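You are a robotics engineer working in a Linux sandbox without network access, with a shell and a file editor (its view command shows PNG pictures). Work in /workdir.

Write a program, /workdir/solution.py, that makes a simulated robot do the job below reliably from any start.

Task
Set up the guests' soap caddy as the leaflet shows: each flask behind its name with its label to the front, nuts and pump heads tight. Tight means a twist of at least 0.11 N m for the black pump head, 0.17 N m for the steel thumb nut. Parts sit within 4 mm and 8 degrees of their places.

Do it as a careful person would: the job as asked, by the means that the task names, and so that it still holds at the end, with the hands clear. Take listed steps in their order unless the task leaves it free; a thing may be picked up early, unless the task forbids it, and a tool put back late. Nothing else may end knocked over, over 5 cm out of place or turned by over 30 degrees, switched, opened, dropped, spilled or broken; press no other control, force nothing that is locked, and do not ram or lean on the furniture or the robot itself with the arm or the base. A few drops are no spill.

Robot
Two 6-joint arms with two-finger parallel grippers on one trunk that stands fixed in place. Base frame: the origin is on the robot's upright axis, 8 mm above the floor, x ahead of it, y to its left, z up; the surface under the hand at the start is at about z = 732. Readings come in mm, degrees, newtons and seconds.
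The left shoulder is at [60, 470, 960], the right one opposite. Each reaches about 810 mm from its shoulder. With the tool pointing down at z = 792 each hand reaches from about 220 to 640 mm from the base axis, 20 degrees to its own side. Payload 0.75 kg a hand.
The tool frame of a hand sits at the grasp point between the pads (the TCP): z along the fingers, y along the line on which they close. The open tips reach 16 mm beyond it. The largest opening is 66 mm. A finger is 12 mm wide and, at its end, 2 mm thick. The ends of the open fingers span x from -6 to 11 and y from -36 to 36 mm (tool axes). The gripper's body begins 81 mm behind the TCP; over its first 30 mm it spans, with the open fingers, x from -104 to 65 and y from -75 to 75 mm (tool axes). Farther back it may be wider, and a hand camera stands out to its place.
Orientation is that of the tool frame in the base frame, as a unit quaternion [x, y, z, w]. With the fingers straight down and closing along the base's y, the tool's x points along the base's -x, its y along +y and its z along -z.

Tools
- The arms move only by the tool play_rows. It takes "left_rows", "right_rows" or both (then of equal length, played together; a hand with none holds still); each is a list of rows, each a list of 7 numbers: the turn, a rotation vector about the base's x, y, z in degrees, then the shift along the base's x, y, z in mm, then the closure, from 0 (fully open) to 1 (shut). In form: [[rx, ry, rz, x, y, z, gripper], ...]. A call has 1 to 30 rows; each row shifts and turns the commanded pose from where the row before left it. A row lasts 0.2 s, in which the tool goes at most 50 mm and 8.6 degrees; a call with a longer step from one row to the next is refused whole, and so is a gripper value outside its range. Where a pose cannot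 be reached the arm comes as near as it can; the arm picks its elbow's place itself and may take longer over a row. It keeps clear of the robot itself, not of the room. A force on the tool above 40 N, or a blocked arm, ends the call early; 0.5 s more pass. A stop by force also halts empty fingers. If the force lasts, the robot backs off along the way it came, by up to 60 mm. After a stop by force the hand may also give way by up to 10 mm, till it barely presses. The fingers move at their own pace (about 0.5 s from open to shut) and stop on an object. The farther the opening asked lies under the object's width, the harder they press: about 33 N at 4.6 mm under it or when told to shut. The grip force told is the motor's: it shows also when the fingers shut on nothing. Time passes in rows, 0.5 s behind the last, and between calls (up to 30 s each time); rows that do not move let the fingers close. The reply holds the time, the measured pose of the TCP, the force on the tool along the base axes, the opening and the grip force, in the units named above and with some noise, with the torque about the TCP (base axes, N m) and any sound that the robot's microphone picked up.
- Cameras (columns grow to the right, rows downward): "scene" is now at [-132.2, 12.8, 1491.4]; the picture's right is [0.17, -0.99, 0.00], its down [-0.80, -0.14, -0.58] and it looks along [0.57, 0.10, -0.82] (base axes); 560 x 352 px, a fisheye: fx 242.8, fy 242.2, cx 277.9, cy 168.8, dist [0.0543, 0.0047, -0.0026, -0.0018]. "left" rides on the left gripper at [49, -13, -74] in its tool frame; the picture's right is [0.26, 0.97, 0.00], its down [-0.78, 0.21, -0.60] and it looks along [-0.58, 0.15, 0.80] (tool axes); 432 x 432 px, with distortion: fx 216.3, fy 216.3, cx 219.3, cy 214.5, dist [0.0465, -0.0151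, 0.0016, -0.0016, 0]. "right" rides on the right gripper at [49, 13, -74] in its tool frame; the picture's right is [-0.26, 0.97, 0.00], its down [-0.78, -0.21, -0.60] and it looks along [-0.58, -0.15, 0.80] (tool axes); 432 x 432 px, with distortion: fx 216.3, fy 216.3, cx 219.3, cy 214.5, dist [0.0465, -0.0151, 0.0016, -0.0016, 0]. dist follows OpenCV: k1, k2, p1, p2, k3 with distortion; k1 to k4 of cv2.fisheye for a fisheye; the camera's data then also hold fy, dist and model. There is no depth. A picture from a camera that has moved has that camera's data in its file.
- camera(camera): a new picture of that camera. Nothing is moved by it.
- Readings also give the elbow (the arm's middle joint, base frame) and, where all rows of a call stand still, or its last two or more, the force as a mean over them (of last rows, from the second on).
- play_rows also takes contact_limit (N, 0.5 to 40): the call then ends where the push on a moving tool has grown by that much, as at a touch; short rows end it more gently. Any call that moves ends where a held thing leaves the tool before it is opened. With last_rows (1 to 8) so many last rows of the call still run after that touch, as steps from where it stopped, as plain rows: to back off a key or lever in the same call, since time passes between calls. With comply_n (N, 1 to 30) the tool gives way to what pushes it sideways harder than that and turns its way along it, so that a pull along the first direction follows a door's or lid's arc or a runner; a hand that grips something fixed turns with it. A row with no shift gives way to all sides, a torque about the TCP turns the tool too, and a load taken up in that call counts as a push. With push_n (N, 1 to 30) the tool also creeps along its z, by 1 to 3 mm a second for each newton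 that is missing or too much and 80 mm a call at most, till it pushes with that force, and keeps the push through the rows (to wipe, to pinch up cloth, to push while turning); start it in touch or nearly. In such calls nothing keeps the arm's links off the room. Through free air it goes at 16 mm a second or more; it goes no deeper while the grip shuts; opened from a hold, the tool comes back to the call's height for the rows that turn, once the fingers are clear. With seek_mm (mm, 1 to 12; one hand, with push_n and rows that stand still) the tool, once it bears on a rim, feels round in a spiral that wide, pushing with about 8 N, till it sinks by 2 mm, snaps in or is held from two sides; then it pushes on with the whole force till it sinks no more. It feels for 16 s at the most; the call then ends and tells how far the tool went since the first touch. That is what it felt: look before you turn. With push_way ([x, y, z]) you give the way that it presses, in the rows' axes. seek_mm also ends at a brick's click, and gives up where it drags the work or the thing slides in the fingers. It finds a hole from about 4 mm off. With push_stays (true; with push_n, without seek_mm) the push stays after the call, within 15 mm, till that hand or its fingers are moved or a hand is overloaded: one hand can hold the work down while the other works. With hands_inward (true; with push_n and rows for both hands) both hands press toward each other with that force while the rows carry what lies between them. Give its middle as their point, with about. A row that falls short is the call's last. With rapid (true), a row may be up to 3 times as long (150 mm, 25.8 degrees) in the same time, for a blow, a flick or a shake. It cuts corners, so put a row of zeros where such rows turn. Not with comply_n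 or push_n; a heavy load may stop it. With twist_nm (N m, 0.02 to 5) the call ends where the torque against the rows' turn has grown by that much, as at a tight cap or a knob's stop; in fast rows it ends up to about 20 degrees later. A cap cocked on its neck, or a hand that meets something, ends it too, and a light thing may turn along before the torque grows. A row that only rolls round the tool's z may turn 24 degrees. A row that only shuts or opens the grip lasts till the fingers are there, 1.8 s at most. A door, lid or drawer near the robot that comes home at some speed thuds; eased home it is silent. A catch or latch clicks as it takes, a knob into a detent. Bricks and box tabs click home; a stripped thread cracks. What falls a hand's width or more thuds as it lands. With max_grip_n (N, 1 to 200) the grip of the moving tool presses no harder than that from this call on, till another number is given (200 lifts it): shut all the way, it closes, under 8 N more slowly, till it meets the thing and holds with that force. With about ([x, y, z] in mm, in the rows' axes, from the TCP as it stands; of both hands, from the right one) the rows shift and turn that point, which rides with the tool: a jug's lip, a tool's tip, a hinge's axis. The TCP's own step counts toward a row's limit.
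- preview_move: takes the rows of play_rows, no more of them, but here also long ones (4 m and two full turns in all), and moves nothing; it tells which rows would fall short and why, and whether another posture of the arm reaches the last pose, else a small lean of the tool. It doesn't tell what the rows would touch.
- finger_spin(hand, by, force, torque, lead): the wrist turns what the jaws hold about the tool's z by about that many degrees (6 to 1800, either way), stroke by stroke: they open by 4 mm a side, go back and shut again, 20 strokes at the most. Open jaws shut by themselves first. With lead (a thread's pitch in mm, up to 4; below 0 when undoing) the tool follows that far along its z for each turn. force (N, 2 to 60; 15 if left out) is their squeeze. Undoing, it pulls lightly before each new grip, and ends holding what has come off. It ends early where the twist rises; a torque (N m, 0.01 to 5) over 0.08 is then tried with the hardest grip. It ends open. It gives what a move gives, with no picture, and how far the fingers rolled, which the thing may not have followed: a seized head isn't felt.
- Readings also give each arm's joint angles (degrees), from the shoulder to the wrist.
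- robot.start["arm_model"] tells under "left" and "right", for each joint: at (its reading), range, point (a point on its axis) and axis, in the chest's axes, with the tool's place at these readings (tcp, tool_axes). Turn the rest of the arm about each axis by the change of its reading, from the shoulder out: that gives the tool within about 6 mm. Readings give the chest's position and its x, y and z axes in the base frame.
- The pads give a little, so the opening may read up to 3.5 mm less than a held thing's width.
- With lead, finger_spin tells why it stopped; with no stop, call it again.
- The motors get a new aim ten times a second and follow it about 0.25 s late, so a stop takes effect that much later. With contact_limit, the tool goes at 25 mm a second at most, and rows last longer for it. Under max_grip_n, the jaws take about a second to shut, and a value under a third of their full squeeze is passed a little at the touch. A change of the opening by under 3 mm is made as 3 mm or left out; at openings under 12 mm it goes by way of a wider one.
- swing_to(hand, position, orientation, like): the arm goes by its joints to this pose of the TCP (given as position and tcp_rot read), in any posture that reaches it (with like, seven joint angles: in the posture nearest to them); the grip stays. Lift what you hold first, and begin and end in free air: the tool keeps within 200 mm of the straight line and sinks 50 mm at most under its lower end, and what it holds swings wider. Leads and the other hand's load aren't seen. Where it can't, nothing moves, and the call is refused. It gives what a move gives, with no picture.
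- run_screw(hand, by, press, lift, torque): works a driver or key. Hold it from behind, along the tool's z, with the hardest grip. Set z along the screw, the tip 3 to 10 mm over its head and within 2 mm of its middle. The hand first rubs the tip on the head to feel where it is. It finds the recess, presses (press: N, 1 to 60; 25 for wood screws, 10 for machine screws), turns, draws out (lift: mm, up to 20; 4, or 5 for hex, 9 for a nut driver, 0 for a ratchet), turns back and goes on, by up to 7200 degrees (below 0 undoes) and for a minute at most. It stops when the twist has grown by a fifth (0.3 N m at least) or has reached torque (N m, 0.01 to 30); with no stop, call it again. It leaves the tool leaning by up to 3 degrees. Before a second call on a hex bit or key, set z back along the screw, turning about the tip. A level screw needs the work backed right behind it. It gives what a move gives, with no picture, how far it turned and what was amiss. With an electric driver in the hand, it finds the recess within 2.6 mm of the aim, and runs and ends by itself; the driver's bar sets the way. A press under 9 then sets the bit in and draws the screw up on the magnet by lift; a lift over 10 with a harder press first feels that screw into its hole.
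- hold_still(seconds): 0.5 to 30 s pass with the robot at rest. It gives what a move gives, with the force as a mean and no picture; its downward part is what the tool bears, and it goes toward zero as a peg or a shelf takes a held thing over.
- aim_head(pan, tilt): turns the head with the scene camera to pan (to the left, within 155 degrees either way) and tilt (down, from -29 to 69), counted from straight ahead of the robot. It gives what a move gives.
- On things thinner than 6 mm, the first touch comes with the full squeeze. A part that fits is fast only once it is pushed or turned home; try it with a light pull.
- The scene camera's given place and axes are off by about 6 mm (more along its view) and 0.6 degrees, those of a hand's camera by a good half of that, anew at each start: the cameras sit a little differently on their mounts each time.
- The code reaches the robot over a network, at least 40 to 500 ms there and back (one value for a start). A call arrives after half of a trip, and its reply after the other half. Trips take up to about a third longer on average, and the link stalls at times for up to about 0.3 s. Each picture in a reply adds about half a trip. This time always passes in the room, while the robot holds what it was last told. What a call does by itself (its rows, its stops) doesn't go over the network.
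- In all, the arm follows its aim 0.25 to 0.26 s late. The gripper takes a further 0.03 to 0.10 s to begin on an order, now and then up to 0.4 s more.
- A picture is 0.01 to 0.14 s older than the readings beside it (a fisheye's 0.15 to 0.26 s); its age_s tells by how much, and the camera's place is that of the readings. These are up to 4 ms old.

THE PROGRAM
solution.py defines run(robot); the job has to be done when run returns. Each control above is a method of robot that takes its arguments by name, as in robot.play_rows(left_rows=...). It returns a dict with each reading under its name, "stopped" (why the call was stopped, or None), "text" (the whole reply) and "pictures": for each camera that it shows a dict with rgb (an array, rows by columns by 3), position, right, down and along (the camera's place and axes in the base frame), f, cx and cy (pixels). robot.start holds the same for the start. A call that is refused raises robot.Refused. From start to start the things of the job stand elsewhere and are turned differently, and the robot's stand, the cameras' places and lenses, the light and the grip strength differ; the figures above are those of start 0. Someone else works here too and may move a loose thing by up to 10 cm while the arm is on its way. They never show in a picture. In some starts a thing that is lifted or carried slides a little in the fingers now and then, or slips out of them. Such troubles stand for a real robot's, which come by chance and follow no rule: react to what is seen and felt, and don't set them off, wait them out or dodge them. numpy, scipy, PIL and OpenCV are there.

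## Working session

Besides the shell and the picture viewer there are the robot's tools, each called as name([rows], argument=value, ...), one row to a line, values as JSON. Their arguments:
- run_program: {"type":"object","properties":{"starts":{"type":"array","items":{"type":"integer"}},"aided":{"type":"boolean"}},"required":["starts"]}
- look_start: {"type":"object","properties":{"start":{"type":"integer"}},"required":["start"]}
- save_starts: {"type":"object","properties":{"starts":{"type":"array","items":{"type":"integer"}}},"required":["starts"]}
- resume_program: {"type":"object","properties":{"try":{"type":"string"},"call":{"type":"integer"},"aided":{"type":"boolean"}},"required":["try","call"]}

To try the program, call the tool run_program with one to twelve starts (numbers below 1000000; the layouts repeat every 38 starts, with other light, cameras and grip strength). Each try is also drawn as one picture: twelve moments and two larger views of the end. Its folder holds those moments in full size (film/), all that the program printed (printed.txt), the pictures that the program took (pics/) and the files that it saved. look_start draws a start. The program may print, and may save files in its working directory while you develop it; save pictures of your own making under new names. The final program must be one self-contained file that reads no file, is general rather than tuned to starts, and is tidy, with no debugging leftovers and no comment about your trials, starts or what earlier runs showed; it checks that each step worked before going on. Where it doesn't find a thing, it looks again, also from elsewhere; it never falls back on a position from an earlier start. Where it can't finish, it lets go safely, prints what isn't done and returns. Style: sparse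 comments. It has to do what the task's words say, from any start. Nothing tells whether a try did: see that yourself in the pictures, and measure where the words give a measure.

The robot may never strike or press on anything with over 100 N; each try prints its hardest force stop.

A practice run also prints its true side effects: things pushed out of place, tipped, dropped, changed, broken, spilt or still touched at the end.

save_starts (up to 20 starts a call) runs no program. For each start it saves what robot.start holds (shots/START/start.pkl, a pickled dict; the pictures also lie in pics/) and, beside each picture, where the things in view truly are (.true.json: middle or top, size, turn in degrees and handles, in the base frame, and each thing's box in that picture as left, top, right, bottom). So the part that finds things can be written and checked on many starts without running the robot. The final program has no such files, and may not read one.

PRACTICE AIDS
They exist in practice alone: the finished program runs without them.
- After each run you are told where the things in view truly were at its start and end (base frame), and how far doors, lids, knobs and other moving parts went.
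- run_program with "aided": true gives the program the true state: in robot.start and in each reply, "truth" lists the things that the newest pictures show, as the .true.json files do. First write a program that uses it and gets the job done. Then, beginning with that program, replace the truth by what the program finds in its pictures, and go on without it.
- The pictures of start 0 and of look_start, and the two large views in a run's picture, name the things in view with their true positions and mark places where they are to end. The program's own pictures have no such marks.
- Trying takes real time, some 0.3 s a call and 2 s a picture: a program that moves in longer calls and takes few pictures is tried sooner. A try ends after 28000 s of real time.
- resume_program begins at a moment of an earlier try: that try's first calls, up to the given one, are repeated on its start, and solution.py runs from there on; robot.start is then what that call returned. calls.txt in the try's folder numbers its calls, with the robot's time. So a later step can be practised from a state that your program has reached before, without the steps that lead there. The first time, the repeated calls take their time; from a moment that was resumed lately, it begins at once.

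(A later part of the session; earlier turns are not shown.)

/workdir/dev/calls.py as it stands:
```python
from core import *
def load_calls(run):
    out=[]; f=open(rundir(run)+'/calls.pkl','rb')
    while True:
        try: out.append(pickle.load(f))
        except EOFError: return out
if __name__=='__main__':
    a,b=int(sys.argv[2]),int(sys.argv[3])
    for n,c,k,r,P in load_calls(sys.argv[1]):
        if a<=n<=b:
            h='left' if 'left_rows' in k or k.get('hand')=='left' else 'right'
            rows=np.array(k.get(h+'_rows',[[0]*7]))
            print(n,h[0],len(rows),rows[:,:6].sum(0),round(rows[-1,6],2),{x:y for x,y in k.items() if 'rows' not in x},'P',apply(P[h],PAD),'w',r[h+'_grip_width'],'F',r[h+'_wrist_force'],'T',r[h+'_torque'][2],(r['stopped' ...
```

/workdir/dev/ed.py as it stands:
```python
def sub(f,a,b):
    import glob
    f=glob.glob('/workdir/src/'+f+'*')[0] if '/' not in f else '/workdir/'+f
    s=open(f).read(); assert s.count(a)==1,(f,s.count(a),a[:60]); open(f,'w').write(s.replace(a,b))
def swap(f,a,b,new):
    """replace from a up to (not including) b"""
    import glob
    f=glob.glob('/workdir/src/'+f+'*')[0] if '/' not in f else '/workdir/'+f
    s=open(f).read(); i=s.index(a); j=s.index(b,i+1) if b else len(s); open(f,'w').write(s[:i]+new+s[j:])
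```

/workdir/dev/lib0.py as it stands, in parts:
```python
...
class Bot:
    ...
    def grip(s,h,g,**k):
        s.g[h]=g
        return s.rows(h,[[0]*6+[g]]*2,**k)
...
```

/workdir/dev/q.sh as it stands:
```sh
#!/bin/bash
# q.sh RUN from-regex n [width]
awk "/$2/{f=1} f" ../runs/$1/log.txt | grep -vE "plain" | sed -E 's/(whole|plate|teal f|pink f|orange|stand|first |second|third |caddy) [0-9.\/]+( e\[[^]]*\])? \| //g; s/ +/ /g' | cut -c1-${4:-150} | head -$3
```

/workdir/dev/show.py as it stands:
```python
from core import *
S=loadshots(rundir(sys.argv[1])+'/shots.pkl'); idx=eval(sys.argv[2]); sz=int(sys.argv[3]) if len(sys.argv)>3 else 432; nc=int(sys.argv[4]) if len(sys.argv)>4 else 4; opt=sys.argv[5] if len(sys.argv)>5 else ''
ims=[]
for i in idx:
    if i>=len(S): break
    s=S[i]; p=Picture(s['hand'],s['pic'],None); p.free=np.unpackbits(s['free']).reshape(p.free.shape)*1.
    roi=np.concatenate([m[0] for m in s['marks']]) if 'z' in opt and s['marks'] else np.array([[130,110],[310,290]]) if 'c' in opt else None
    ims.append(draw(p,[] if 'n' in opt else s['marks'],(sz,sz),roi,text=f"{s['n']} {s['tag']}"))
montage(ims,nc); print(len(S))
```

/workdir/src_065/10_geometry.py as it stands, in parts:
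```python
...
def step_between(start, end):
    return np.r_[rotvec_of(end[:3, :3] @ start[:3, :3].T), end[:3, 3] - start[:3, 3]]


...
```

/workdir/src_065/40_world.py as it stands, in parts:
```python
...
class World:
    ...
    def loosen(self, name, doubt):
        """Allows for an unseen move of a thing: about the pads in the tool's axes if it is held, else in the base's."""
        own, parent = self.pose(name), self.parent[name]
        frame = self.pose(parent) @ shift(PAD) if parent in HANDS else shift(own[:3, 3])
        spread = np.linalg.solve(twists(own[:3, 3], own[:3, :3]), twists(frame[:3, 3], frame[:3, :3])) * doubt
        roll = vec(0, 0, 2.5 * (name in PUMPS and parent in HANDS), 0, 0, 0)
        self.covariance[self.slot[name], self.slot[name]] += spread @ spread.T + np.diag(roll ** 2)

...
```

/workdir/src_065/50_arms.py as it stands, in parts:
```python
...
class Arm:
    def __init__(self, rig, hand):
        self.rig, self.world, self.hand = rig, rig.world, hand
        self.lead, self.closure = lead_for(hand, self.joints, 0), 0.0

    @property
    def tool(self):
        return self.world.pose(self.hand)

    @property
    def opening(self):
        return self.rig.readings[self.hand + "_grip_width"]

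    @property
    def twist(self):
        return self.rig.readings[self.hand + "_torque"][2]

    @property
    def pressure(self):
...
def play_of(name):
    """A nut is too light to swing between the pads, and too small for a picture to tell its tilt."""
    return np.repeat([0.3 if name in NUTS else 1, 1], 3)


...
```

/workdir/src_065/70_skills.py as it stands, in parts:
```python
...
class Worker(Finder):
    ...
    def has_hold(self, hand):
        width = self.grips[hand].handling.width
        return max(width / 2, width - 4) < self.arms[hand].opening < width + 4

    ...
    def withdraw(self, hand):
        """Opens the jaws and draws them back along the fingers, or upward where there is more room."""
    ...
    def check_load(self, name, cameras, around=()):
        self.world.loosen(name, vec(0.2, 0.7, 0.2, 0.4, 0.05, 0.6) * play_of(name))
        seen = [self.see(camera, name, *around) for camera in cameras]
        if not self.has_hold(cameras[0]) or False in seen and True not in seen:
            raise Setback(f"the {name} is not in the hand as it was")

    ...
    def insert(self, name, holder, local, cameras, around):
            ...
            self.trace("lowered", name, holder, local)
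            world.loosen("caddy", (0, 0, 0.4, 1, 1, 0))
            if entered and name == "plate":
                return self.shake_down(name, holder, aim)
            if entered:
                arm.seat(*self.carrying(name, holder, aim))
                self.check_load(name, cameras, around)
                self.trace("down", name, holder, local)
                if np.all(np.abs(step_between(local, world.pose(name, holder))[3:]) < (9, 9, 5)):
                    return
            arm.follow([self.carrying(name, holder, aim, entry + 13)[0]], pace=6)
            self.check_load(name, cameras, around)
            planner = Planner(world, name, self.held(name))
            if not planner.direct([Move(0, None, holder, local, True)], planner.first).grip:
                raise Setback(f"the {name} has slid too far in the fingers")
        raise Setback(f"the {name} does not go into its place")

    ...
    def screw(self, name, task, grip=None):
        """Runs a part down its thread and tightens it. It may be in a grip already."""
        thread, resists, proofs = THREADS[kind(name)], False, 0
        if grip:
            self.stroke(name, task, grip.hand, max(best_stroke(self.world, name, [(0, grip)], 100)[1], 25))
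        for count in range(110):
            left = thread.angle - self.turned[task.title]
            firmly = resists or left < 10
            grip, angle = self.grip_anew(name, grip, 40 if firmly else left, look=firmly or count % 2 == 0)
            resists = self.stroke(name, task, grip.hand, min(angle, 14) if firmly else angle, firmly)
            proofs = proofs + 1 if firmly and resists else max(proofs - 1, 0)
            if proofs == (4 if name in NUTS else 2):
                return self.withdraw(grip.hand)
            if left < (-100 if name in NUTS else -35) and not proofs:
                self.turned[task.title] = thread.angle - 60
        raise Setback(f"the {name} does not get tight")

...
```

```bash
cd /workdir/runs; for r in 046* 047* 048* 049* 050* 051*; do echo == $r; head -c 1300 $r/printed.txt | cut -c1-170; done
```

```text
== 046_start384
70
4 0 yaw 70 T 0.118 -0.5,10.7 -2.5,11.9 23.0 22.9 22.9
12.5 0 yaw 70 T 0.145 0.6,15.9 1.3,14.5 22.9 22.8 22.9
12.5 3 yaw 71 T 0.152 3.6,14.0 4.0,13.4 22.9 22.8 22.8
8 1.5 yaw 71 T 0.185 1.6,11.1 1.9,10.6 23.0 22.9 22.9
8 3 yaw 71 T 0.115 3.0,13.2 1.6,15.2 22.9 22.8 22.9
8 -3 yaw 71 T 0.082 -2.7,10.8 -5.3,11.6 23.0 22.9 22.8
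4 1.5 yaw 72 T 0.200 1.0,11.1 1.3,10.1 23.0 23.0 22.9
4 -1.5 yaw 76 T 0.145 -1.1,6.1 -0.5,5.5 23.0 22.9 22.6
4 3 yaw 76 T 0.122 2.7,8.4 2.2,7.5 23.0 23.0 22.8
4 -3 yaw 82 T 0.180 -2.3,5.9 -1.6,5.6 23.0 23.0 22.9
4 4.5 yaw 83 T 0.228 4.9,8.3 6.5,7.9 22.8 22.9 22.7
4 -4.5 yaw 97 T 0.263 -4.6,6.6 -4.3,5.9 22.6 22.6 22.6
1 0 yaw 97 T 0.168 -0.2,6.4 -2.2,6.5 22.9 22.6 22.7
1 3 yaw 98 T 0.235 2.9,6.7 5.3,6.3 23.0 22.4 22.4
1 -3 yaw 103 T 0.153 -2.6,6.7 -1.7,6.2 23.0 22.6 22.6
== 047_start384
28
0 -3.5 -4.7,5.4 -3.2,8.5 22.3 22.3 28.9 22.8 22.8 Fz 8.9 | 28 31:3 34:4 36:9 39:9 42:9 45:12 48:5 -38:12 -69:2 -67:4 -63:3 -61:5 -57:-1 -54:3 -51:4 -48:5
0 -3.5 -2.7,5.2 -2.4,4.5 23.0 23.0 23.0 Fz 5.0 | -47 -45:1 -42:8 -39:7 -36:8 -33:11 -30:8 -27:7 -24:8 -21:12 -18:2
0 0 0.4,5.7 0.9,5.1 23.0 23.0 23.0 Fz 1.8 | -18 -15:7 -13:7 -10:6 -7:7 -3:3 -1:9 2:1 5:10
0 -4.5 -4.6,5.4 -4.4,4.9 22.6 22.6 22.4 Fz 8.1 | 5 7:8 10:6 13:7 16:6 19:7 21:4 24:9 27:6
0 3 3.0,5.8 3.5,5.3 22.3 22.3 22.3 Fz 6.4 | 27 30:11 32:3 35:20 38:5 41:10 44:9 47:10 50:11
0 -2 -1.1,5.9 -0.9,5.5 22.7 22.7 23.0 Fz 3.7 | 51 53:9 56:15 59:25 62:27 63:27 64:27 64:20 64:21
0 0 0.6,5.9 -0.3,5.5 22.7 22.6 23.0 Fz 4.9 | 64 64:13 64:28 64:20 65:30 65:25 66:27 66:25 66:18
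free 0.021666666666666667 0.020344259359556173
== 048_start384
69
45 4 3.1,4.0 15.2,-2.7 22.6 22.1 20.0 F [-0.7, -5.0, -3.9] | 69 69:-7 69:-2 69:-5 69:1 69:-10 69:-5
2 8 the second nut is not where it was
2 12 the second nut is not where it was
2 4 the second nut is not where it was
2 10 the second nut is not where it was
70 16 3.3,-0.4 2.9,3.3 20.6 20.6 20.4 F [-0.8, -1.8, -1.7] | 69 69:18 70:15 70:16 71:24 72:18 72:18
2 22 the second nut is not where it was
== 049_start384
69
2 6 -2.1,11.6 -2.0,10.9 23.0 22.9 | 69 69 0.15
7 2 -1.6,10.1 -1.4,9.3 23.0 22.9 | 70 70 0.24
7 2 -0.5,13.6 -0.3,13.4 22.9 22.9 | 70 70 0.17
14 1 -1.3,11.6 -0.7,12.2 23.0 23.0 | 70 70 0.18
14 1 -0.3,8.6 1.7,8.3 23.0 22.9 | 70 70 0.21
23 1 -1.8,11.9 -1.2,11.0 23.0 23.2 | 70 71 0.19
23 1 -1.0,11.5 -1.4,11.2 23.0 23.1 | 71 73 0.16
23 1 -0.9,10.0 -0.6,9.3 23.0 22.9 | 73 73 0.21
23 2 -1.7,8.5 -0.9,7.9 23.0 23.0 | 73 74 0.14
-2 6 -2.0,9.0 -1.2,8.7 23.0 22.8 | 74 74 -0.17
-7 2 -0.6,12.7 -1.2,12.2 23.0 22.9 | 74 74 -0.21
-14 1 -0.9,11.1 -1.1,10.9 23.0 23.0 | 73 73 -0.12
-23 1 -2.1,12.0 -1.6,11.6 23.0 23.0 | 73 65 -0.11
-23 1 -1.3,8.7 -1.0,7.6 23.0 23.0 | 65 43 0.02
2 25 -1.4,12.5 -0.2,10.2 23.0 22.9 | 44 71 0.23
23 1 -1.2,10.6 -0.3,9.0 23.0 23.1 | 71 71 0.19
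23 1 -1.9,8.0 -2.3,7.5 23.0 22.9 | 71 72 0.17
== 050_start384
2 6 0.0,8.3 1.0,8.0 23.0 22.8 | 103 103 0.09
-2 6 -1.4,10.4 -0.2,10.3 23.0 22.8 | 103 103 -0.08
-23 1 -1.4,9.6 -0.8,9.6 23.0 23.1 | 103 103 -0.18
-23 1 -2.0,8.7 -2.1,8.5 23.0 23.1 | 103 103 -0.17
-23 1 -2.1,13.0 -2.9,12.2 23.0 23.2 | 102 102 -0.2
-23 1 -1.8,8.1 -1.4,7.8 23.0 23.1 | 102 102 -0.22
-23 1 -1.0,8.5 -1.0,8.0 23.0 23.1 | 102 102 -0.19
2 30 -1.4,9.1 2.7,7.8 23.0 23.0 | 102 102 0.2
23 1 -1.8,7.3 -1.6,6.1 23.0 22.8 | 102 102 0.21
== 051_start386
lean 10
10 8.5 s-1:0.16 s-0:0.09
15 12.6 s-0:0.14 s1:0.1
20 18.1 s3:0.14 s4:0.16 f6:0.16 f6:0.18 f6:0.14 f6:0.14
25 22.4 s6:0.05 s7:0.16
200 32.9 s9:0.2 s11:0.23 f14:0.19 f14:0.29 f15:0.27
```

```bash
cd /workdir/dev; cat > e13.py <<'E'
from ed import *
sub('70','''        self.world.loosen(name, vec(0.2, 0.7, 0.2, 0.4, 0.05, 0.6) * play_of(name))
        seen = [self.see(camera, name, *around) for camera in cameras]
        if not self.has_hold(cameras[0]) or False in seen and True not in seen:''',
'''        """Looks at a held part. A slip that the watching hand sees has to be borne out by the holding hand's camera."""
        world, (hand, *watchers) = self.world, cameras
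        world.loosen(name, vec(0.2, 0.7, 0.2, 0.4, 0.05, 0.6) * play_of(name))
        seen = [self.see(hand, name, *around)]
        for camera in watchers:
            before = world.local[name]
            seen.append(self.see(camera, name, *around))
            if norm(step_between(before, world.local[name])[3:]) > 3:
                seen.append(self.see(hand, name, *around))
        if not self.has_hold(hand) or False in seen and True not in seen:''')
sub('70',"""[3:]) < (9, 9, 5)):""","""[3:]) < ((3, 3, 4) if name in NUTS else (9, 9, 5))):""")
sub('70','''            proofs = proofs + 1 if firmly and resists else max(proofs - 1, 0)
            if proofs == (4 if name in NUTS else 2):
                return self.withdraw(grip.hand)
            if left < (-100 if name in NUTS else -35) and not proofs:
                self.turned[task.title] = thread.angle - 60
''','''            if name in NUTS:
                proofs = proofs + 1 if firmly and resists else max(proofs - 1, 0)
                enough, running = max(4, 24 - 0.62 * self.arms[grip.hand].squeeze), left < -100 and not proofs
            else:
                stuck = resists and (firmly or thread.angle - self.turned[task.title] > left - 8)
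                proofs = proofs + 1 if stuck else max(proofs - (0.25 if firmly else 2), 0)
                enough, running = 2, left < -35 and not stuck
            if proofs >= enough:
                return self.withdraw(grip.hand)
            if running:
                self.turned[task.title] = thread.angle - 60
''')
sub('70','''"""Runs a part down its thread and tightens it. It may be in a grip already."""''','''"""Runs a part down its thread until it has resisted several times; a nut the more often the weaker the grip is."""''')
sub('50','''    @property
    def twist(self):''','''    @property
    def squeeze(self):
        return self.rig.readings[self.hand + "_grip_force"]

    @property
    def twist(self):''')
E
python3 e13.py; ./q.sh 065_start429 'CHECKPOINT 1887' 75 170 | grep -v choose
```

```text
** CHECKPOINT 1887 t 3522.7 cpu 148 done pump head on the pink flask
== [1887] first pump right lean 52 w31.5 to orange flask cost 2.9 [ 0. 0. 134.] 3 True
#299 [1891] right first 0.64/318/1.3 e[1.6 2.5 7.8 1.8]
#300 [1893] right first 0.65/326/1.0 e[1.2 2.3 7.7 1.8]
#301 [1896] right first 0.68/392/2.1 e[0.8 1.7 7.6 2. ]
#302 [1900] right first 0.55/512/1.8 e[0.2 0.8 6.4 2.9]
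#303 [1902] right first 0.62/518/1.3 e[ 2.8 -2.4 5.2 3.4]
#304 [1904] right first 0.58/518/0.9 e[ 2.7 -3.1 5.6 2.9]
 step [ 0.1 1.3 0.9 -107.5]
 step [ 0. 0.1 -0. -106.1]
 step [ 0.2 -0.9 -1. -106.1]
 step [ 0.1 -1.2 -1.1 -106.1]
Setback at the pump head on the orange flask: the tube of the first pump does not enter the neck
** CHECKPOINT 1908 t 3560.8 cpu 149 recover
** CHECKPOINT 1915 t 3572.6 cpu 151 recovered
== [1915] first pump right lean 52 w31.5 to orange flask cost 0.5 [ 0. 0. 134.] 3 True
#307 [1918] right first 0.60/516/0.9 e[ 2.8 -1.5 6.2 2.5]
#308 [1920] right first 0.58/519/0.4 e[ 3. -1.6 6.1 2.6]
 step [ 0.3 -0.8 0.7 -112. ]
 step [ 0.2 -1.5 0.3 -112.3]
 step [ 0.3 1.3 -0.1 -110.9]
 step [ -0.2 0.2 0.4 -109.8]
 step [ -0.1 0.4 -1.2 -106.1]
 step [ -0.1 -0.4 -0.6 -106.1]
 step [ 0.2 0.5 -1. -105.7]
 step [ -0.3 0.9 -0.6 -105.6]
Setback at the pump head on the orange flask: the tube of the first pump does not enter the neck
** CHECKPOINT 1928 t 3593.6 cpu 151 recover
** CHECKPOINT 1960 t 3660.8 cpu 154 recovered
== [1960] first pump right lean 52 w31.5 to orange flask cost 0.5 [ 0. 0. 134.] 3 True
#322 [1963] right first 0.59/506/0.9 e[17.7 -3.1 7. 3.6]
#323 [1965] right first 0.54/507/0.8 e[18.8 -4.4 5.7 4. ]
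 step [ 0. -0. 1.5 -112.8]
 step [ 0.1 0.1 1.2 -112.9]
 step [ -0.2 0.5 -0.3 -114. ]
 step [ 0.1 -1.7 -0.1 -115. ]
 step [ 0.3 0.7 -1.1 -112.5]
 step [ -0.2 1.8 -2.6 -110.9]
 step [ -0.3 -0.4 0.5 -108.5]
 step [ -0.1 0.5 0.3 -102. ]
 step [ -0.2 -0.3 0.1 -101.6]
 step [ 0.3 -1. 0.4 -100.5]
 step [ 0.4 -0.4 1.1 -95.9]
 step [ 0.1 0.7 0.6 -91. ]
#324 [1978] right first 0.58/508/0.6 e[19. -3.8 6.8 3.8]
!! [1980] play_rows stopped in row 5 (right hand): the force on the tool passed its limit at 40 N (the readings are from after the stop); the commanded pose is now the me
Setback at the pump head on the orange flask: stopped in row 5 (right hand): the force on the tool passed its limit at 40 N (the readings are from after the stop); the co
** CHECKPOINT 1980 t 3695.3 cpu 155 recover
#327 [1989] right first 0.55/502/4.9 e[17.7 2.4 7.9 2.6]
#328 [1991] right first 0.51/501/1.6 e[14.2 1.8 6.6 3.9]
 step [ 0.6 1.5 1.3 -110.4]
 step [ 0.3 -0.2 0.2 -111.3]
 step [ -0.2 0.2 -0.2 -104.5]
 step [ 0.1 -0.4 0.8 -101.3]
 step [ -0.1 -1. -0.7 -96.4]
 step [ 0.6 1.2 2.2 -93.7]
#329 [1998] right first 0.57/492/0.6 e[12.8 1.8 8.5 3.4]
#330 [2001] right first 0.59/408/0.9 e[13.2 2.1 7.8 2.9]
#331 [2003] right first 0.67/358/0.3 e[13.6 2.1 8. 3.5]
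 step [ -0.1 0.2 -0. -12.7]
 step [ 0.2 1.1 0.6 -8.8]
 step [-0.3 0.2 -0.6 -6.1]
 step [ 0. 0.4 -0.9 -2.5]
 [2007] lowered first pump [ 0.6 0.8 -0. -1.1 -0.1 2.5] [-1.6, -1.4, 2.7] 30.0
#332 [2009] right first 0.70/354/1.1 e[13.1 2.3 7.4 3.4]
 [2009] down first pump [ 0.2 0.1 0. -1.2 -0.1 0.4] [-4.8, -7.0, 1.6] 30.0
** CHECKPOINT 2039 t 3794.6 cpu 163 recovered
#344 [2042] left first 0.77/237/1.3 e[15.1 2.9 7.6 4.3]
```

```bash
cd /workdir/dev; timeout 100 python3 show.py 065_start429 "[302,303,304,308,323,324,327,329]" 432 4; grep  '^#30[2-48] \|^#32[347] ' ../runs/065_start429/log.txt | sed 's/  */ /g' | cut -c1-300; timeout 60 python3 calls.py 065_start429 1976 1981 | cut -c1-150
```

```text
357
#302 [1900] right first 0.55/512/1.8 e[0.2 0.8 6.4 2.9]
#303 [1902] right first 0.62/518/1.3 e[ 2.8 -2.4 5.2 3.4]
#304 [1904] right first 0.58/518/0.9 e[ 2.7 -3.1 5.6 2.9]
#308 [1920] right first 0.58/519/0.4 e[ 3. -1.6 6.1 2.6]
#323 [1965] right first 0.54/507/0.8 e[18.8 -4.4 5.7 4. ]
#324 [1978] right first 0.58/508/0.6 e[19. -3.8 6.8 3.8]
#327 [1989] right first 0.55/502/4.9 e[17.7 2.4 7.9 2.6]
1976 r 3 [-0.   0.2  0.6 -0.9  2.1 -2.5] 1.0 {} P [502.9  56.9 997.8] w 30.0 F [-2.6, -4.3, 1.2] T -0.06 
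1977 r 3 [-0.1  0.1  0.3 -0.   1.1 -2.7] 1.0 {} P [502.4  58.1 992.9] w 30.0 F [-4.7, -9.3, -1.4] T -0.02 
1979 r 10 [  0.7  -0.5  -0.7  -2.2  -3.4 -64.1] 1.0 {} P [507.   60.1 991.7] w 30.0 F [2.7, 4.3, 26.4] T -0.22 
1980 r 5 [ -2.6   5.6  -2.1  -5.5  -4.1 -59.9] 1.0 {} P [509.3  56.1 992.3] w 30.0 F [3.0, 3.5, 1.2] T -0.1 stopped in row 5 (right hand): the force o
1981 l 3 [-0.   0.2 -0.   1.6 -1.  -0.8] 0.0 {} P [ 264.1  411.1 1089.2] w 65.7 F [-1.7, 1.8, -1.4] T -0.02 
```

View /workdir/pics/m.png

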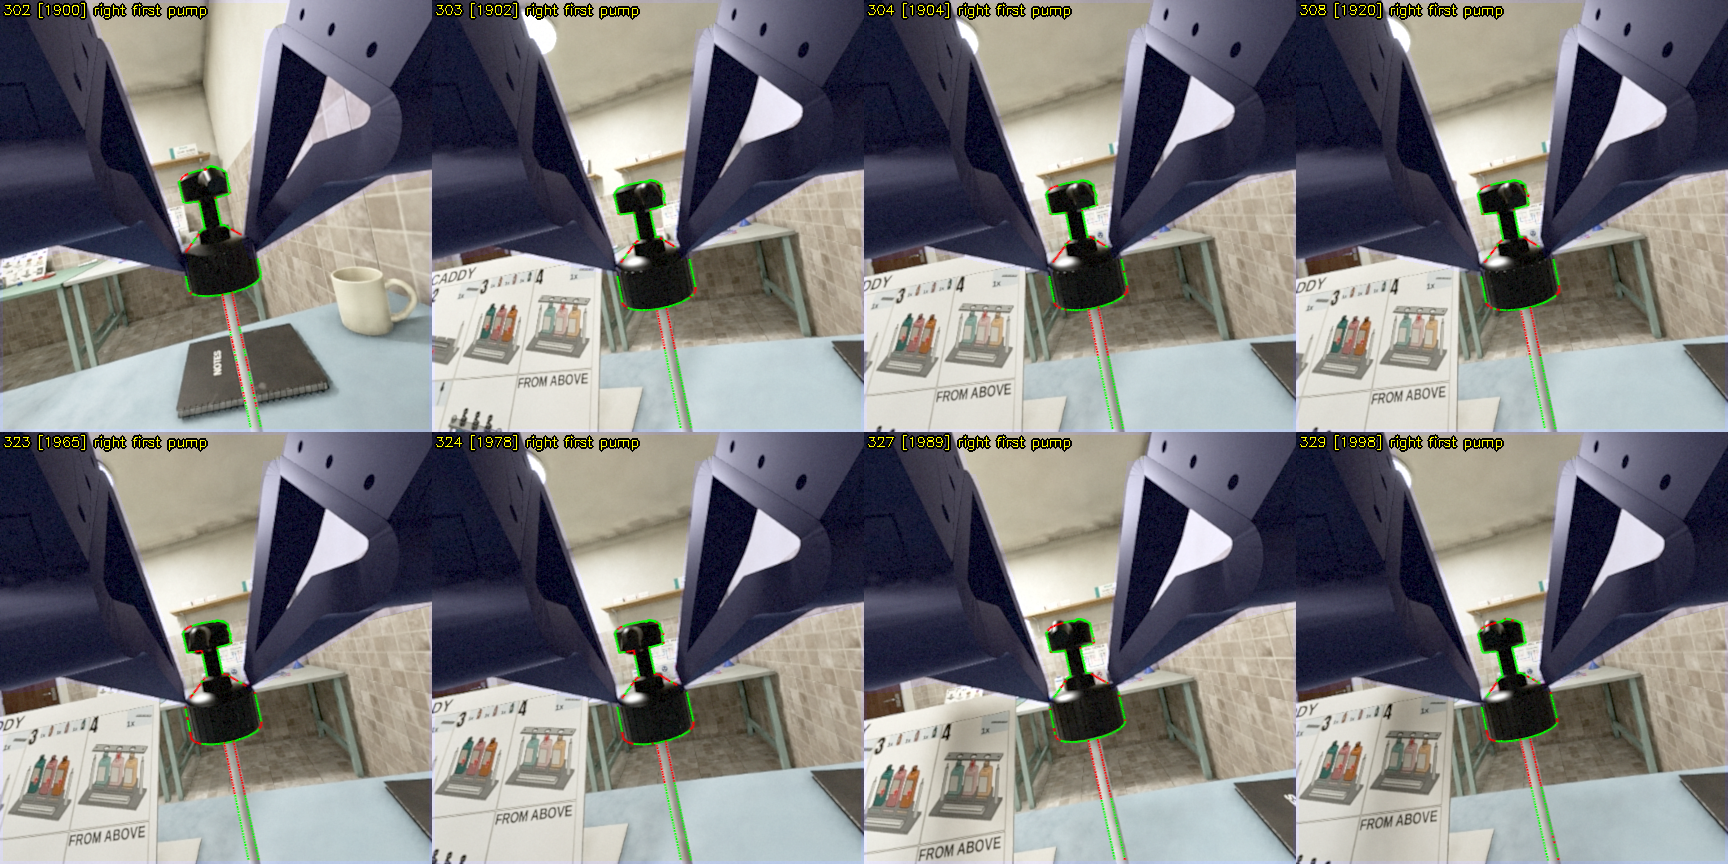

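```bash
cd /workdir/dev; timeout 100 python3 show.py 065_start429 "[306,326]" 700 2 n; grep -A4 'CHECKPOINT 1908\|CHECKPOINT 1980' ../runs/065_start429/log.txt | sed 's/  */ /g' | cut -c1-250; cat ../src/60_finder.py
```

```text
357
** CHECKPOINT 1908 t 3560.8 cpu 149 recover
#305 [1912] right plain
#306 [1915] left plain
 choose first pump right [0.14, 0.13, 0.12, 0.12, -0.08, -0.16, -0.13, -0.13, -0.13, 0.13, 0.12] True [ 504.3 58.7 1027.5] e[ 2.9 -2.1 5. 3.5]
** CHECKPOINT 1915 t 3572.6 cpu 151 recovered
--
** CHECKPOINT 1980 t 3695.3 cpu 155 recover
#325 [1984] right plain
#326 [1987] left plain
 choose first pump right [0.07, 0.01, 0.07, -0.04, -0.07, -0.14, -0.12, -0.18, -0.22, 0.07, 0.07] False
#327 [1989] right first 0.55/502/4.9 e[17.7 2.4 7.9 2.6]
# ---------------------------------------------------------------- finding the things

BORNE_OUT = 0.09
# How well the pictures of the whole table have to show a fallen part to warrant a closer look.
FROM_AFAR = {"nut": 0.14, "pump": 0.03}
# Where a hand takes its pictures of the table: x, y toward its own side, yaw outward and lean.
TOUR = [(430, 400, -70, 0), (380, 170, -20, 0), (280, 110, -10, -8), (380, 130, 55, 0)]
SEARCH_ORDER = ("caddy", *FLASKS, "plate", "dish", "leaflet", "stand", *PUMPS, *NUTS)


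def attitudes(name):
    """Groups of ways in which a thing may rest over the table, the likelier first."""
    if name in PUMPS:
        return [LYING["pump"]]
    if name in FLASKS:
        return [[np.eye(4)], LYING["flask"][:1]]
    return [[np.eye(4)] + [shift(0, 0, REST_TOP)] * (name == "plate")]


def perches(name):
    """The holes and seats in which a part may sit."""
    seats = [(task.holder, task.local) for step in STEPS for task in step if name in task.parts]
    return [("stand", shift(x, 0, STAND_TOP)) for x in SLOTS if name in PUMPS] + seats


class Finder(Rig):
    def __init__(self, robot):
        super().__init__(robot)
        self.handled = set()

    def views(self, pictures, tint):
        return [(picture, depth_map(picture, self.bodies(picture.camera), tint)) for picture in self.recalled(pictures)]

    def weigh(self, pictures, name):
        """Fits a thing to earlier pictures, the most telling first, and tells how strongly they bear it out."""
        matches = [self.match(picture, name) for picture in self.recalled(pictures)]
        order = ranked((-support(match), picture) for match, picture in zip(matches, pictures) if match.length > 20)
        if order and order[0][0] < 0:
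            matches = [self.fit(picture, name, lenient=False) for picture in self.recalled(k for _, k in order)]
        return sum(map(support, matches)) / (sum(match.length ** 0.5 for match in matches) + 8)

    def choose(self, pictures, name, holder, guesses, doubt, least=BORNE_OUT):
        """Settles on the pose that the pictures bear out best, if they bear one out."""
        world = self.world
        world.forget(name)
        before = world.state()

        def trial(local):
            world.place(name, local, np.zeros(6), holder)
            world.loosen(name, doubt)
            result = (self.weigh(pictures, name), world.local[name], world.state())
            self.tried(name, result[0])
            world.restore(before)
            return result

        results = sorted(map(trial, guesses), key=lambda result: -result[0])
        results += [trial(local) for score, local, _ in results[:2] if score > max(results[0][0] - 0.05, 0)]
        score, _, state = max(results, key=lambda result: result[0], default=(0, None, None))
        # Any two long edges look somewhat like the dish.
        found = score > least * (2 if name == "dish" and holder not in HANDS else 1)
        if found:
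            world.restore(state)
        return found

    def search(self, pictures, name, least=BORNE_OUT):
        world = self.world
        world.forget(name)
        for holder, local in perches(name):
            guesses = [local @ spin(yaw) for yaw in range(0, 360, 60 if name in PUMPS else 360)]
            doubt = (1, 1, 20 if name in PUMPS else 2, 1.5, 1.5, 0.5 if holder == "stand" else 3)
            if (holder in world.local and (holder == "stand" or name in self.handled)
                    and vacant(world, world.pose(holder) @ local) and self.choose(pictures, name, holder, guesses, doubt)):
                return True
        # The hands' cameras are known well enough for a search only after they have seen something.
        views = self.views(pictures if world.things() else pictures[:1], tint_of(name))
        for group in attitudes(name):
            table, lying = world.pose("table"), tilt_of(group[0]) > 5
            doubt = (6, 6, 10, 5, 5, 4) if lying else (0, 0, 10 if name in FLASKS else 3, 5, 5, 0.1)
            found = [(score, local) for attitude in group
                     for score, local in likely_poses(views, table[2, 3], world.table_edge, name, attitude, 5)
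                     if vacant(world, table @ local, "rest")]
            guesses = [local for score, local in found if score > (0.4 if lying else 0.7) * max(k for k, _ in found)]
            if name in self.handled.intersection(NUTS):
                guesses, doubt = [local @ k for local in guesses[:3] for k in TUMBLED_NUT], (0, 0, 12, 4, 4, 0.1)
            if self.choose(pictures, name, "table", guesses, doubt if world.things() else (0, 0, 4, 25, 15, 0.1), least):
                if name in PUMPS:
                    rolled = [world.local[name] @ spin(k) for k in range(0, 360, 45)]
                    self.choose(pictures, name, "table", rolled, doubt, least)
                elif name in self.handled & {"dish", "plate"}:
                    level = shift(*world.local[name][:2, 3], 0) @ spin(yaw_of(world.local[name]))
                    self.choose(pictures, name, "table", [world.local[name]] + [level @ k for k in PROPPED], (3, 3, 2, 3, 3, 3))
                elif name == "plate" and "rest" not in world.local and world.local[name][2, 3] > REST_TOP / 2:
                    world.place("rest", shift(0, 0, -REST_TOP), (0.1, 0.1, 1, 2, 2, 0.1), name)
                    world.attach("rest", "table")
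                return name in world.local
        return False

    def tour(self, offset):
        """Pictures of the whole table."""
        self.park(*HANDS)
        pictures = [self.picture("scene")]
        for hand, side in SIDE.items():
            if not self.load(hand):
                self.arms[hand].open_to(FULL_OPENING)
            for x, y, yaw, lean in TOUR:
                view = shift(x - offset, (y + offset) * side, 1070) @ spin((yaw - offset / 2) * side) @ turn(0, -lean, 0)
                self.travel(hand, self.world.within_reach(hand, view @ DOWNWARD))
                pictures.append(self.picture(hand))
            self.park(hand)
            pictures.append(self.picture(hand))
        return pictures

    def take_stock(self, pictures, trusted=()):
        """Checks the known things against the pictures and searches them for the others."""
        world = self.world
        for name in SEARCH_ORDER:
            if name in world.local and name not in trusted:
                world.loosen(name, (0, 0, 2, 3, 3, 0))
                before = world.state()
                if self.weigh(pictures, name) < (0 if world.children(name) else BORNE_OUT):
                    world.restore(before)
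                    world.forget(name)
        for name in SEARCH_ORDER:
            if name in ("caddy", "plate") and not self.handled:
                world.table_edge = table_edge(self.views(pictures, "bare"), world.pose("table")[2, 3])
            if name not in world.local:
                self.search(pictures, name, FROM_AFAR.get(kind(name), BORNE_OUT) if name in self.handled else BORNE_OUT)

    def close_ups(self, points, count, subject=None):
        """Pictures of the points from several sides."""
        self.park(*HANDS)
        options, pictures = [view for hand in HANDS for view in self.vantages(hand, points, subject)], []
        while options and len(pictures) < count:
            _, hand, tool, way = ranked(options)[0]
            self.park(other(hand))
            self.arms[hand].open_to(FULL_OPENING)
            self.travel(hand, tool)
            pictures.append(self.look(hand, [name for name in ("caddy", "stand") if name in self.world.local])[0])
            options = [view for view in options if view[3] @ way < 0.82]
        return pictures

    def find_nozzle(self, picture, pump):
        """Corrects a pump's yaw if its nozzle is plainly elsewhere. Tells whether it was."""
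        solids, others, doubt = SHAPES[pump], self.bodies(picture.camera, pump)[1:], vec(0.2, 0.2, 6, 0.5, 0.5, 0.5)
        poses = [self.world.pose(pump) @ spin(yaw) for yaw in range(0, 360, 20)]
        matches = (Match(picture, [(solids[3:5], k), (solids[:3], k)] + others, k, np.diag(doubt ** 2)) for k in poses)
        if support(next(matches)) > -0.3 or support(best := max(matches, key=support)) < 1.8:
            return False
        self.world.local[pump] = self.world.local[pump] @ spin(yaw_of(inverse(poses[0]) @ best.pose))
        return True

    def find_ends(self, picture, name, match):
        """Corrects the place of a long part if it is plainly elsewhere along its length. Tells whether it was."""
        others, doubt = self.bodies(picture.camera, name)[1:], np.diag(vec(0.3, 0.3, 1.5, 8, 3, 0.5) ** 2)
        poses = [self.world.pose(name) @ shift(x, 0, 0) for x in range(-100, 101, 20) if match.score < 0.7]
        best = max([match] + [Match(picture, [(SHAPES[name], k)] + others, k, doubt) for k in poses], key=support)
        if support(best) < support(match) + 2.5 or best.score < match.score + 0.1:
            return False
        self.world.local[name] = self.world.local[name] @ inverse(self.world.pose(name)) @ best.pose
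        return True

    def find_label(self, flask):
        """Looks at a flask from the side until only one of its faces can have the label."""
        for _ in range(3):
            signs, options = self.world.labels.get(flask, np.zeros(4)), []
            faces = np.nonzero(signs > signs[0] - 0.6)[0]
            for face, hand in itertools.product(faces, HANDS) if len(faces) > 1 else ():
                pose = self.world.pose(flask) @ spin(90 * face)
                views = self.vantages(hand, apply(pose, box(11, (-23,), (55, 72, 90))), flask)
                options += [view for view in views if view[3] @ pose[:3, 1] > 0.33]
            if not options:
                return len(faces) == 1
            _, hand, tool, _ = ranked(options)[0]
            self.park(other(hand))
            self.travel(hand, tool)
            self.look(hand, ["caddy", flask])
        return False
```

View /workdir/pics/m.png

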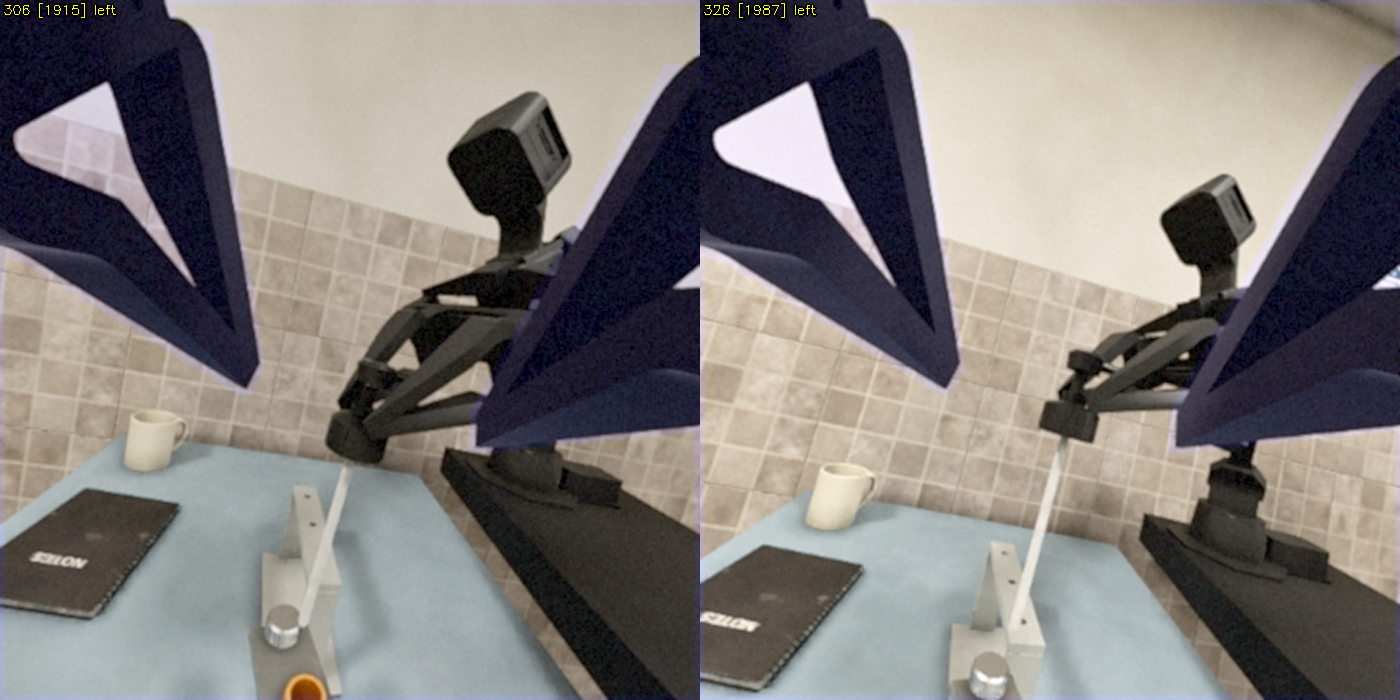

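```bash
cd /workdir/dev; cat ../src/30_pictures.py; timeout 100 python3 show.py 065_start429 "[302,303]" 800 2 zn
```

```text
# ---------------------------------------------------------------- pictures and their edges

def sample(image, pixels):
    flat = np.asarray(pixels, np.float32).reshape(-1, 2)
    padded = np.resize(flat, (len(flat) // 1024 + 1, 1024, 2))
    values = cv2.remap(image, padded, None, cv2.INTER_LINEAR, borderMode=cv2.BORDER_CONSTANT)
    return values.reshape((-1,) + image.shape[2:])[:len(flat)].reshape(np.shape(pixels)[:-1] + image.shape[2:])


class Picture:
    def __init__(self, camera, data, readings):
        self.camera, self.readings, self.rgb = camera, readings, np.asarray(data["rgb"])[..., :3].astype(np.float32)
        self.given_pose = shift(data["position"])
        axes = np.array([data["right"], data["down"], data["along"]]).T
        self.given_pose[:3, :3] = Rotation.from_matrix(axes).as_matrix()
        self.pose = self.given_pose
        self.focal, self.centre = vec(data["f"], data.get("fy", data["f"])), vec(data["cx"], data["cy"])
        self.fisheye, self.lens = data.get("model") == "fisheye", np.array(data.get("dist", np.zeros(5)), float)
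        red, green, blue = np.moveaxis(self.rgb / self.table_colour().astype(np.float32), 2, 0)
        light = (red + green + blue) / 3
        hues = cv2.GaussianBlur(np.dstack([blue - red, green - (red + blue) / 2, light + 0.3]), (0, 0), 0.9)
        self.tone = np.dstack([cv2.GaussianBlur(light, (0, 0), 0.6), hues[..., :2] / hues[..., 2:]])
        self.slopes = [cv2.Scharr(self.tone, cv2.CV_32F, *order) / 32 for order in ((1, 0), (0, 1))]
        self.grain = 0.004 + 2 * float(np.median(np.abs(self.slopes[0][..., 0])))
        self.free = np.zeros(self.rgb.shape[:2], np.float32)
        self.free[3:-3, 3:-3] = 1

    def table_colour(self):
        """The table is the bluest of the large, light and even areas."""
        small = cv2.resize(self.rgb, None, fx=0.25, fy=0.25, interpolation=cv2.INTER_AREA)
        light = small.mean(2)
        even = cv2.morphologyEx(light, cv2.MORPH_GRADIENT, np.ones((3, 3))) < 0.15 * light
        colours = small[even & (light > 45) & (small[..., 0] > 0.5 * small[..., 1]) & (small.max(2) < 252)]
        if len(colours) < 20:
            return vec(130, 145, 155)
        blueness = colours[:, 2] / colours[:, 0]
        return np.median(colours[blueness >= 0.92 * np.percentile(blueness, 95)], axis=0)

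    def to_pixels(self, local):
        if self.fisheye:
            off = norm(local[..., :2], axis=-1) + 1e-9
            angle = np.arctan2(off, local[..., 2])
            bent = local[..., :2] * (angle * np.polyval(np.r_[self.lens[::-1], 1], angle ** 2) / off)[..., None]
        else:
            flat = np.clip(local[..., :2] / np.maximum(local[..., 2:], 1.0), -1.35, 1.35)
            x, y = flat[..., 0], flat[..., 1]
            k1, k2, p1, p2, k3 = self.lens
            r2 = x * x + y * y
            gain = 1 + r2 * (k1 + r2 * (k2 + r2 * k3)) + 2 * (p1 * y + p2 * x)
            bent = np.stack([x * gain + p2 * r2, y * gain + p1 * r2], axis=-1)
        return bent * self.focal + self.centre

    def project(self, points):
        return self.to_pixels(apply(inverse(self.pose), points))

    def rays(self, pixels):
        flat = ((np.asarray(pixels, float) - self.centre) / self.focal).reshape(-1, 1, 2)
        undo = cv2.fisheye.undistortPoints if self.fisheye else cv2.undistortPoints
        flat = undo(flat, np.eye(3), self.lens).reshape(-1, 2)
        return unit(np.c_[flat, np.ones(len(flat))]) @ self.pose[:3, :3].T

    def shows(self, points):
        ahead = unit(points - self.pose[:3, 3]) @ self.pose[:3, 2] > 0.4
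        return ahead & (sample(self.free, self.project(points)) > 0.99)

    def sees(self, points, bodies):
        eye = self.pose[:3, 3]
        return self.shows(points) & (cast(bodies, eye, unit(points - eye))[0] > norm(points - eye, axis=1) - 3)

    def tint(self, finish):
        """From 0 to 1, how much each pixel looks like a finish."""
        return np.clip(self.tone @ np.float32(TINTS[finish][:3]) + TINTS[finish][3], 0, 1)

    def cover(self, bodies, rim):
        hidden = np.zeros(self.free.shape, np.uint8)
        for solids, pose in bodies:
            for solid in solids:
                local = apply(inverse(self.pose) @ pose, solid.points)
                pixels = local[:, :2] / np.maximum(local[:, 2:], 1) * self.focal * 1.015 + self.centre
                cv2.fillConvexPoly(hidden, cv2.convexHull(pixels.round().astype(np.int32)), 1)
        self.free *= 1 - cv2.dilate(hidden, np.ones((2 * rim + 1,) * 2))


class Outline:
    """Points on the edges that the first of the bodies should show in a picture."""

    def __init__(self, picture, bodies, count=1):
        eye, pixel = picture.pose[:3, 3], 1 / picture.focal[0]
        ends = np.concatenate([apply(pose, solid.edges(apply(inverse(pose), eye)))
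                               for solids, pose in bodies[:count] for solid in solids if solid.drawn])
        lengths = norm(unit(ends[:, 0] - eye) - unit(ends[:, 1] - eye), axis=1) / pixel
        self.spacing = np.clip(lengths.sum() / 700, 1.5, 5)
        marks = np.arange(self.spacing / 2, lengths.sum() - 1e-6, self.spacing)
        edge = np.searchsorted(np.cumsum(lengths), marks)
        ways = ends[edge, 0] - ends[edge, 1]
        points = ends[edge, 1] + ways * ((np.cumsum(lengths)[edge] - marks) / lengths[edge])[:, None]
        keep = picture.shows(points)
        points, ways = points[keep], ways[keep]
        rays = unit(points - eye)
        across = unit(np.cross(rays, ways))
        probes = np.concatenate([unit(rays + k * pixel * across) for k in (0, -1, 1)])
        depth, finish, _ = (k.reshape(3, -1) for k in cast(bodies, eye, probes))
        keep = (depth[0] > norm(points - eye, axis=1) - 1.5) & (finish[1] != finish[2])
        before, after = TONES[finish[1, keep]], TONES[finish[2, keep]]
        brighter = (after[:, 0] > before[:, 1]) * 1.0 - (before[:, 0] > after[:, 1])
        self.contrast = np.c_[brighter, 1.5 * unit(after[:, 2:] - before[:, 2:])].astype(np.float32)
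        self.shiny = np.isin(finish[1:, keep], [FINISHES.index("silver"), FINISHES.index("post")]).any(0)
        self.worth = np.where(np.maximum(before[:, 1], after[:, 1]) > FINISH["black top"][1], 1, 0.3)
        self.picture, self.points = picture, points[keep]
        self.pixels = picture.project(self.points)
        self.motion = np.stack([picture.project(self.points + 0.01 * k) - self.pixels for k in np.eye(3)], axis=2) * 100
        along = unit(np.einsum("nij,nj->ni", self.motion, ways[keep]))
        self.normals = np.c_[-along[:, 1], along[:, 0]].astype(np.float32)
        pull = np.einsum("ni,nij->nj", self.normals, self.motion)
        self.by_twist = np.c_[np.cross(self.points, pull), pull]

    def response(self, offsets, chosen=slice(None)):
        """How well the picture shows each point's edge at its pixel + offsets[..., point, :]."""
        dx, dy = (sample(slope, self.pixels[chosen] + offsets) for slope in self.picture.slopes)
        nx, ny, contrast = self.normals[chosen, :1], self.normals[chosen, 1:], self.contrast[chosen]
        across, along = dx * nx + dy * ny, dy * nx - dx * ny
        strength, askew = (np.einsum("...nc,nc->...n", k, contrast) for k in (across, along))
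        strength = np.maximum(strength, 0)
        either_way = np.clip(np.abs(across[..., 0]) - np.abs(along[..., 0]), 0, 1.5 * strength + self.shiny[chosen])
        return strength + either_way * (contrast[:, 0] == 0), np.abs(askew)

    def candidates(self, reach):
        """Offsets along the normals of up to four edges near each point, and their credibility."""
        steps = np.arange(-reach - 0.5, reach + 0.6, 0.5)
        strength, askew = (k.T for k in self.response(steps[:, None, None] * self.normals))
        left, middle, right = strength[:, :-2], strength[:, 1:-1], strength[:, 2:]
        clear = np.maximum(middle - askew[:, 1:-1] - self.picture.grain, 0) * ((middle >= left) & (middle > right))
        offsets = steps[1:-1] + np.clip(0.25 * (right - left) / np.maximum(2 * middle - left - right, 1e-9), -0.3, 0.3)
        credit = clear / (clear + self.picture.grain + 0.15 * clear.max(1, keepdims=True))
        best = np.argsort(-credit, axis=1)[:, :4]
        return np.take_along_axis(offsets, best, 1), np.take_along_axis(credit, best, 1)

    def search(self, spread):
        """The best match among the twists spread @ z, where z is standard normal."""
        chosen, rng = slice(None, None, len(self.points) // 130 + 1), np.random.default_rng(0)
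        levers = np.cross(np.eye(3), self.points[chosen, None]).transpose(0, 2, 1)
        moves = np.concatenate([self.motion[chosen] @ levers, self.motion[chosen]], axis=2) @ spread
        _, sizes, ways = np.linalg.svd(moves.reshape(-1, 6) / np.sqrt(len(moves)), full_matrices=False)
        if sizes[0] < 1.3:
            return np.zeros(6)
        ways, sizes = ways[sizes > 0.6], sizes[sizes > 0.6]
        cell = 1.5 if sizes[0] > 8 else 1.0
        half = int(min(3 * sizes[0] + 3, 60) / cell)
        grid = np.stack(np.mgrid[-half:half + 1, -half:half + 1], axis=-1) * cell
        strength, askew = self.response(grid[:, :, None], chosen)
        clear = np.maximum(strength - 1.5 * askew - self.picture.grain, 0)
        table = (clear / (clear + 0.03)).astype(np.float32)
        moves = (moves @ ways.T / cell).astype(np.float32)
        tries = np.r_[np.zeros((1, len(sizes))), rng.normal(size=(int(min(60 * sizes[0] ** 2, 6000)), len(sizes))) * 1.2]
        for slack, kept in ((3, 60), (1, 30), (0, 15), (0, 1)):
            slack = min(slack, int(sizes[0] / 3))
            loose = cv2.dilate(table, np.ones((2 * slack + 1,) * 2)).reshape(table.shape)
            i, j = (np.clip(np.rint(tries @ moves[:, k].T).astype(int) + half, 0, 2 * half) for k in (0, 1))
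            score = loose[i, j, np.arange(len(moves))].mean(1) - 0.004 * np.sum(tries ** 2, axis=1)
            best = tries[np.argsort(-score)[:kept]]
            jitter = np.minimum((slack + 0.7) * cell / sizes, 1) / np.sqrt(len(sizes)) * 1.3
            tries = np.r_[best, np.repeat(best, 30, axis=0) + rng.normal(size=(30 * len(best), len(sizes))) * jitter]
        return best[0] @ ways


class Match:
    """Fits the first bodies to a picture's edges by a move of the frame, whose covariance is doubt."""

    def __init__(self, picture, bodies, frame, doubt, count=1):
        self.score, self.length, self.pose, self.surprise = 0.0, 0.0, frame, 0.0
        root, axes = np.linalg.cholesky(doubt + 1e-6 * np.eye(6)), twists(frame[:3, 3], frame[:3, :3])
        outline = Outline(picture, bodies, count)
        if len(outline.points) < 8:
            return
        z = outline.search(axes @ root)
        for reach, widths in ((4, (1.8, 1.5, 1.2, 1.0)), (2, (0.9, 0.8, 0.7, 0.7))):
            moved = frame @ nudged(np.eye(4), root @ z) @ inverse(frame)
            outline = Outline(picture, [(s, moved @ pose) for s, pose in bodies[:count]] + bodies[count:], count)
            if len(outline.points) < 8:
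                return
            offsets, credit = outline.candidates(reach)
            slopes = outline.by_twist @ twists((moved @ frame)[:3, 3], frame[:3, :3])
            offsets = offsets + (slopes @ root @ z)[:, None]
            for width in widths:
                shares = credit * np.exp(-0.5 * ((offsets - (slopes @ root @ z)[:, None]) / width) ** 2)
                total = shares.sum(1)
                self.agreement = total / (total + 0.15)
                # Neighbouring points err alike, so a whole outline counts as a few dozen measurements.
                weights = self.agreement / (0.6 * width) ** 2 * min(outline.spacing / 8, 30 / len(total))
                self.information = slopes.T @ (slopes * weights[:, None])
                self.evidence = slopes.T @ (weights * (shares * offsets).sum(1) / (total + 1e-9))
                z = np.linalg.solve(np.eye(6) + root.T @ self.information @ root, root.T @ self.evidence)
        self.outline, self.pose, self.surprise = outline, frame @ nudged(np.eye(4), root @ z), norm(z)
        self.score = np.average(self.agreement, weights=outline.worth)
        self.length = outline.worth.sum() * outline.spacing
357
```

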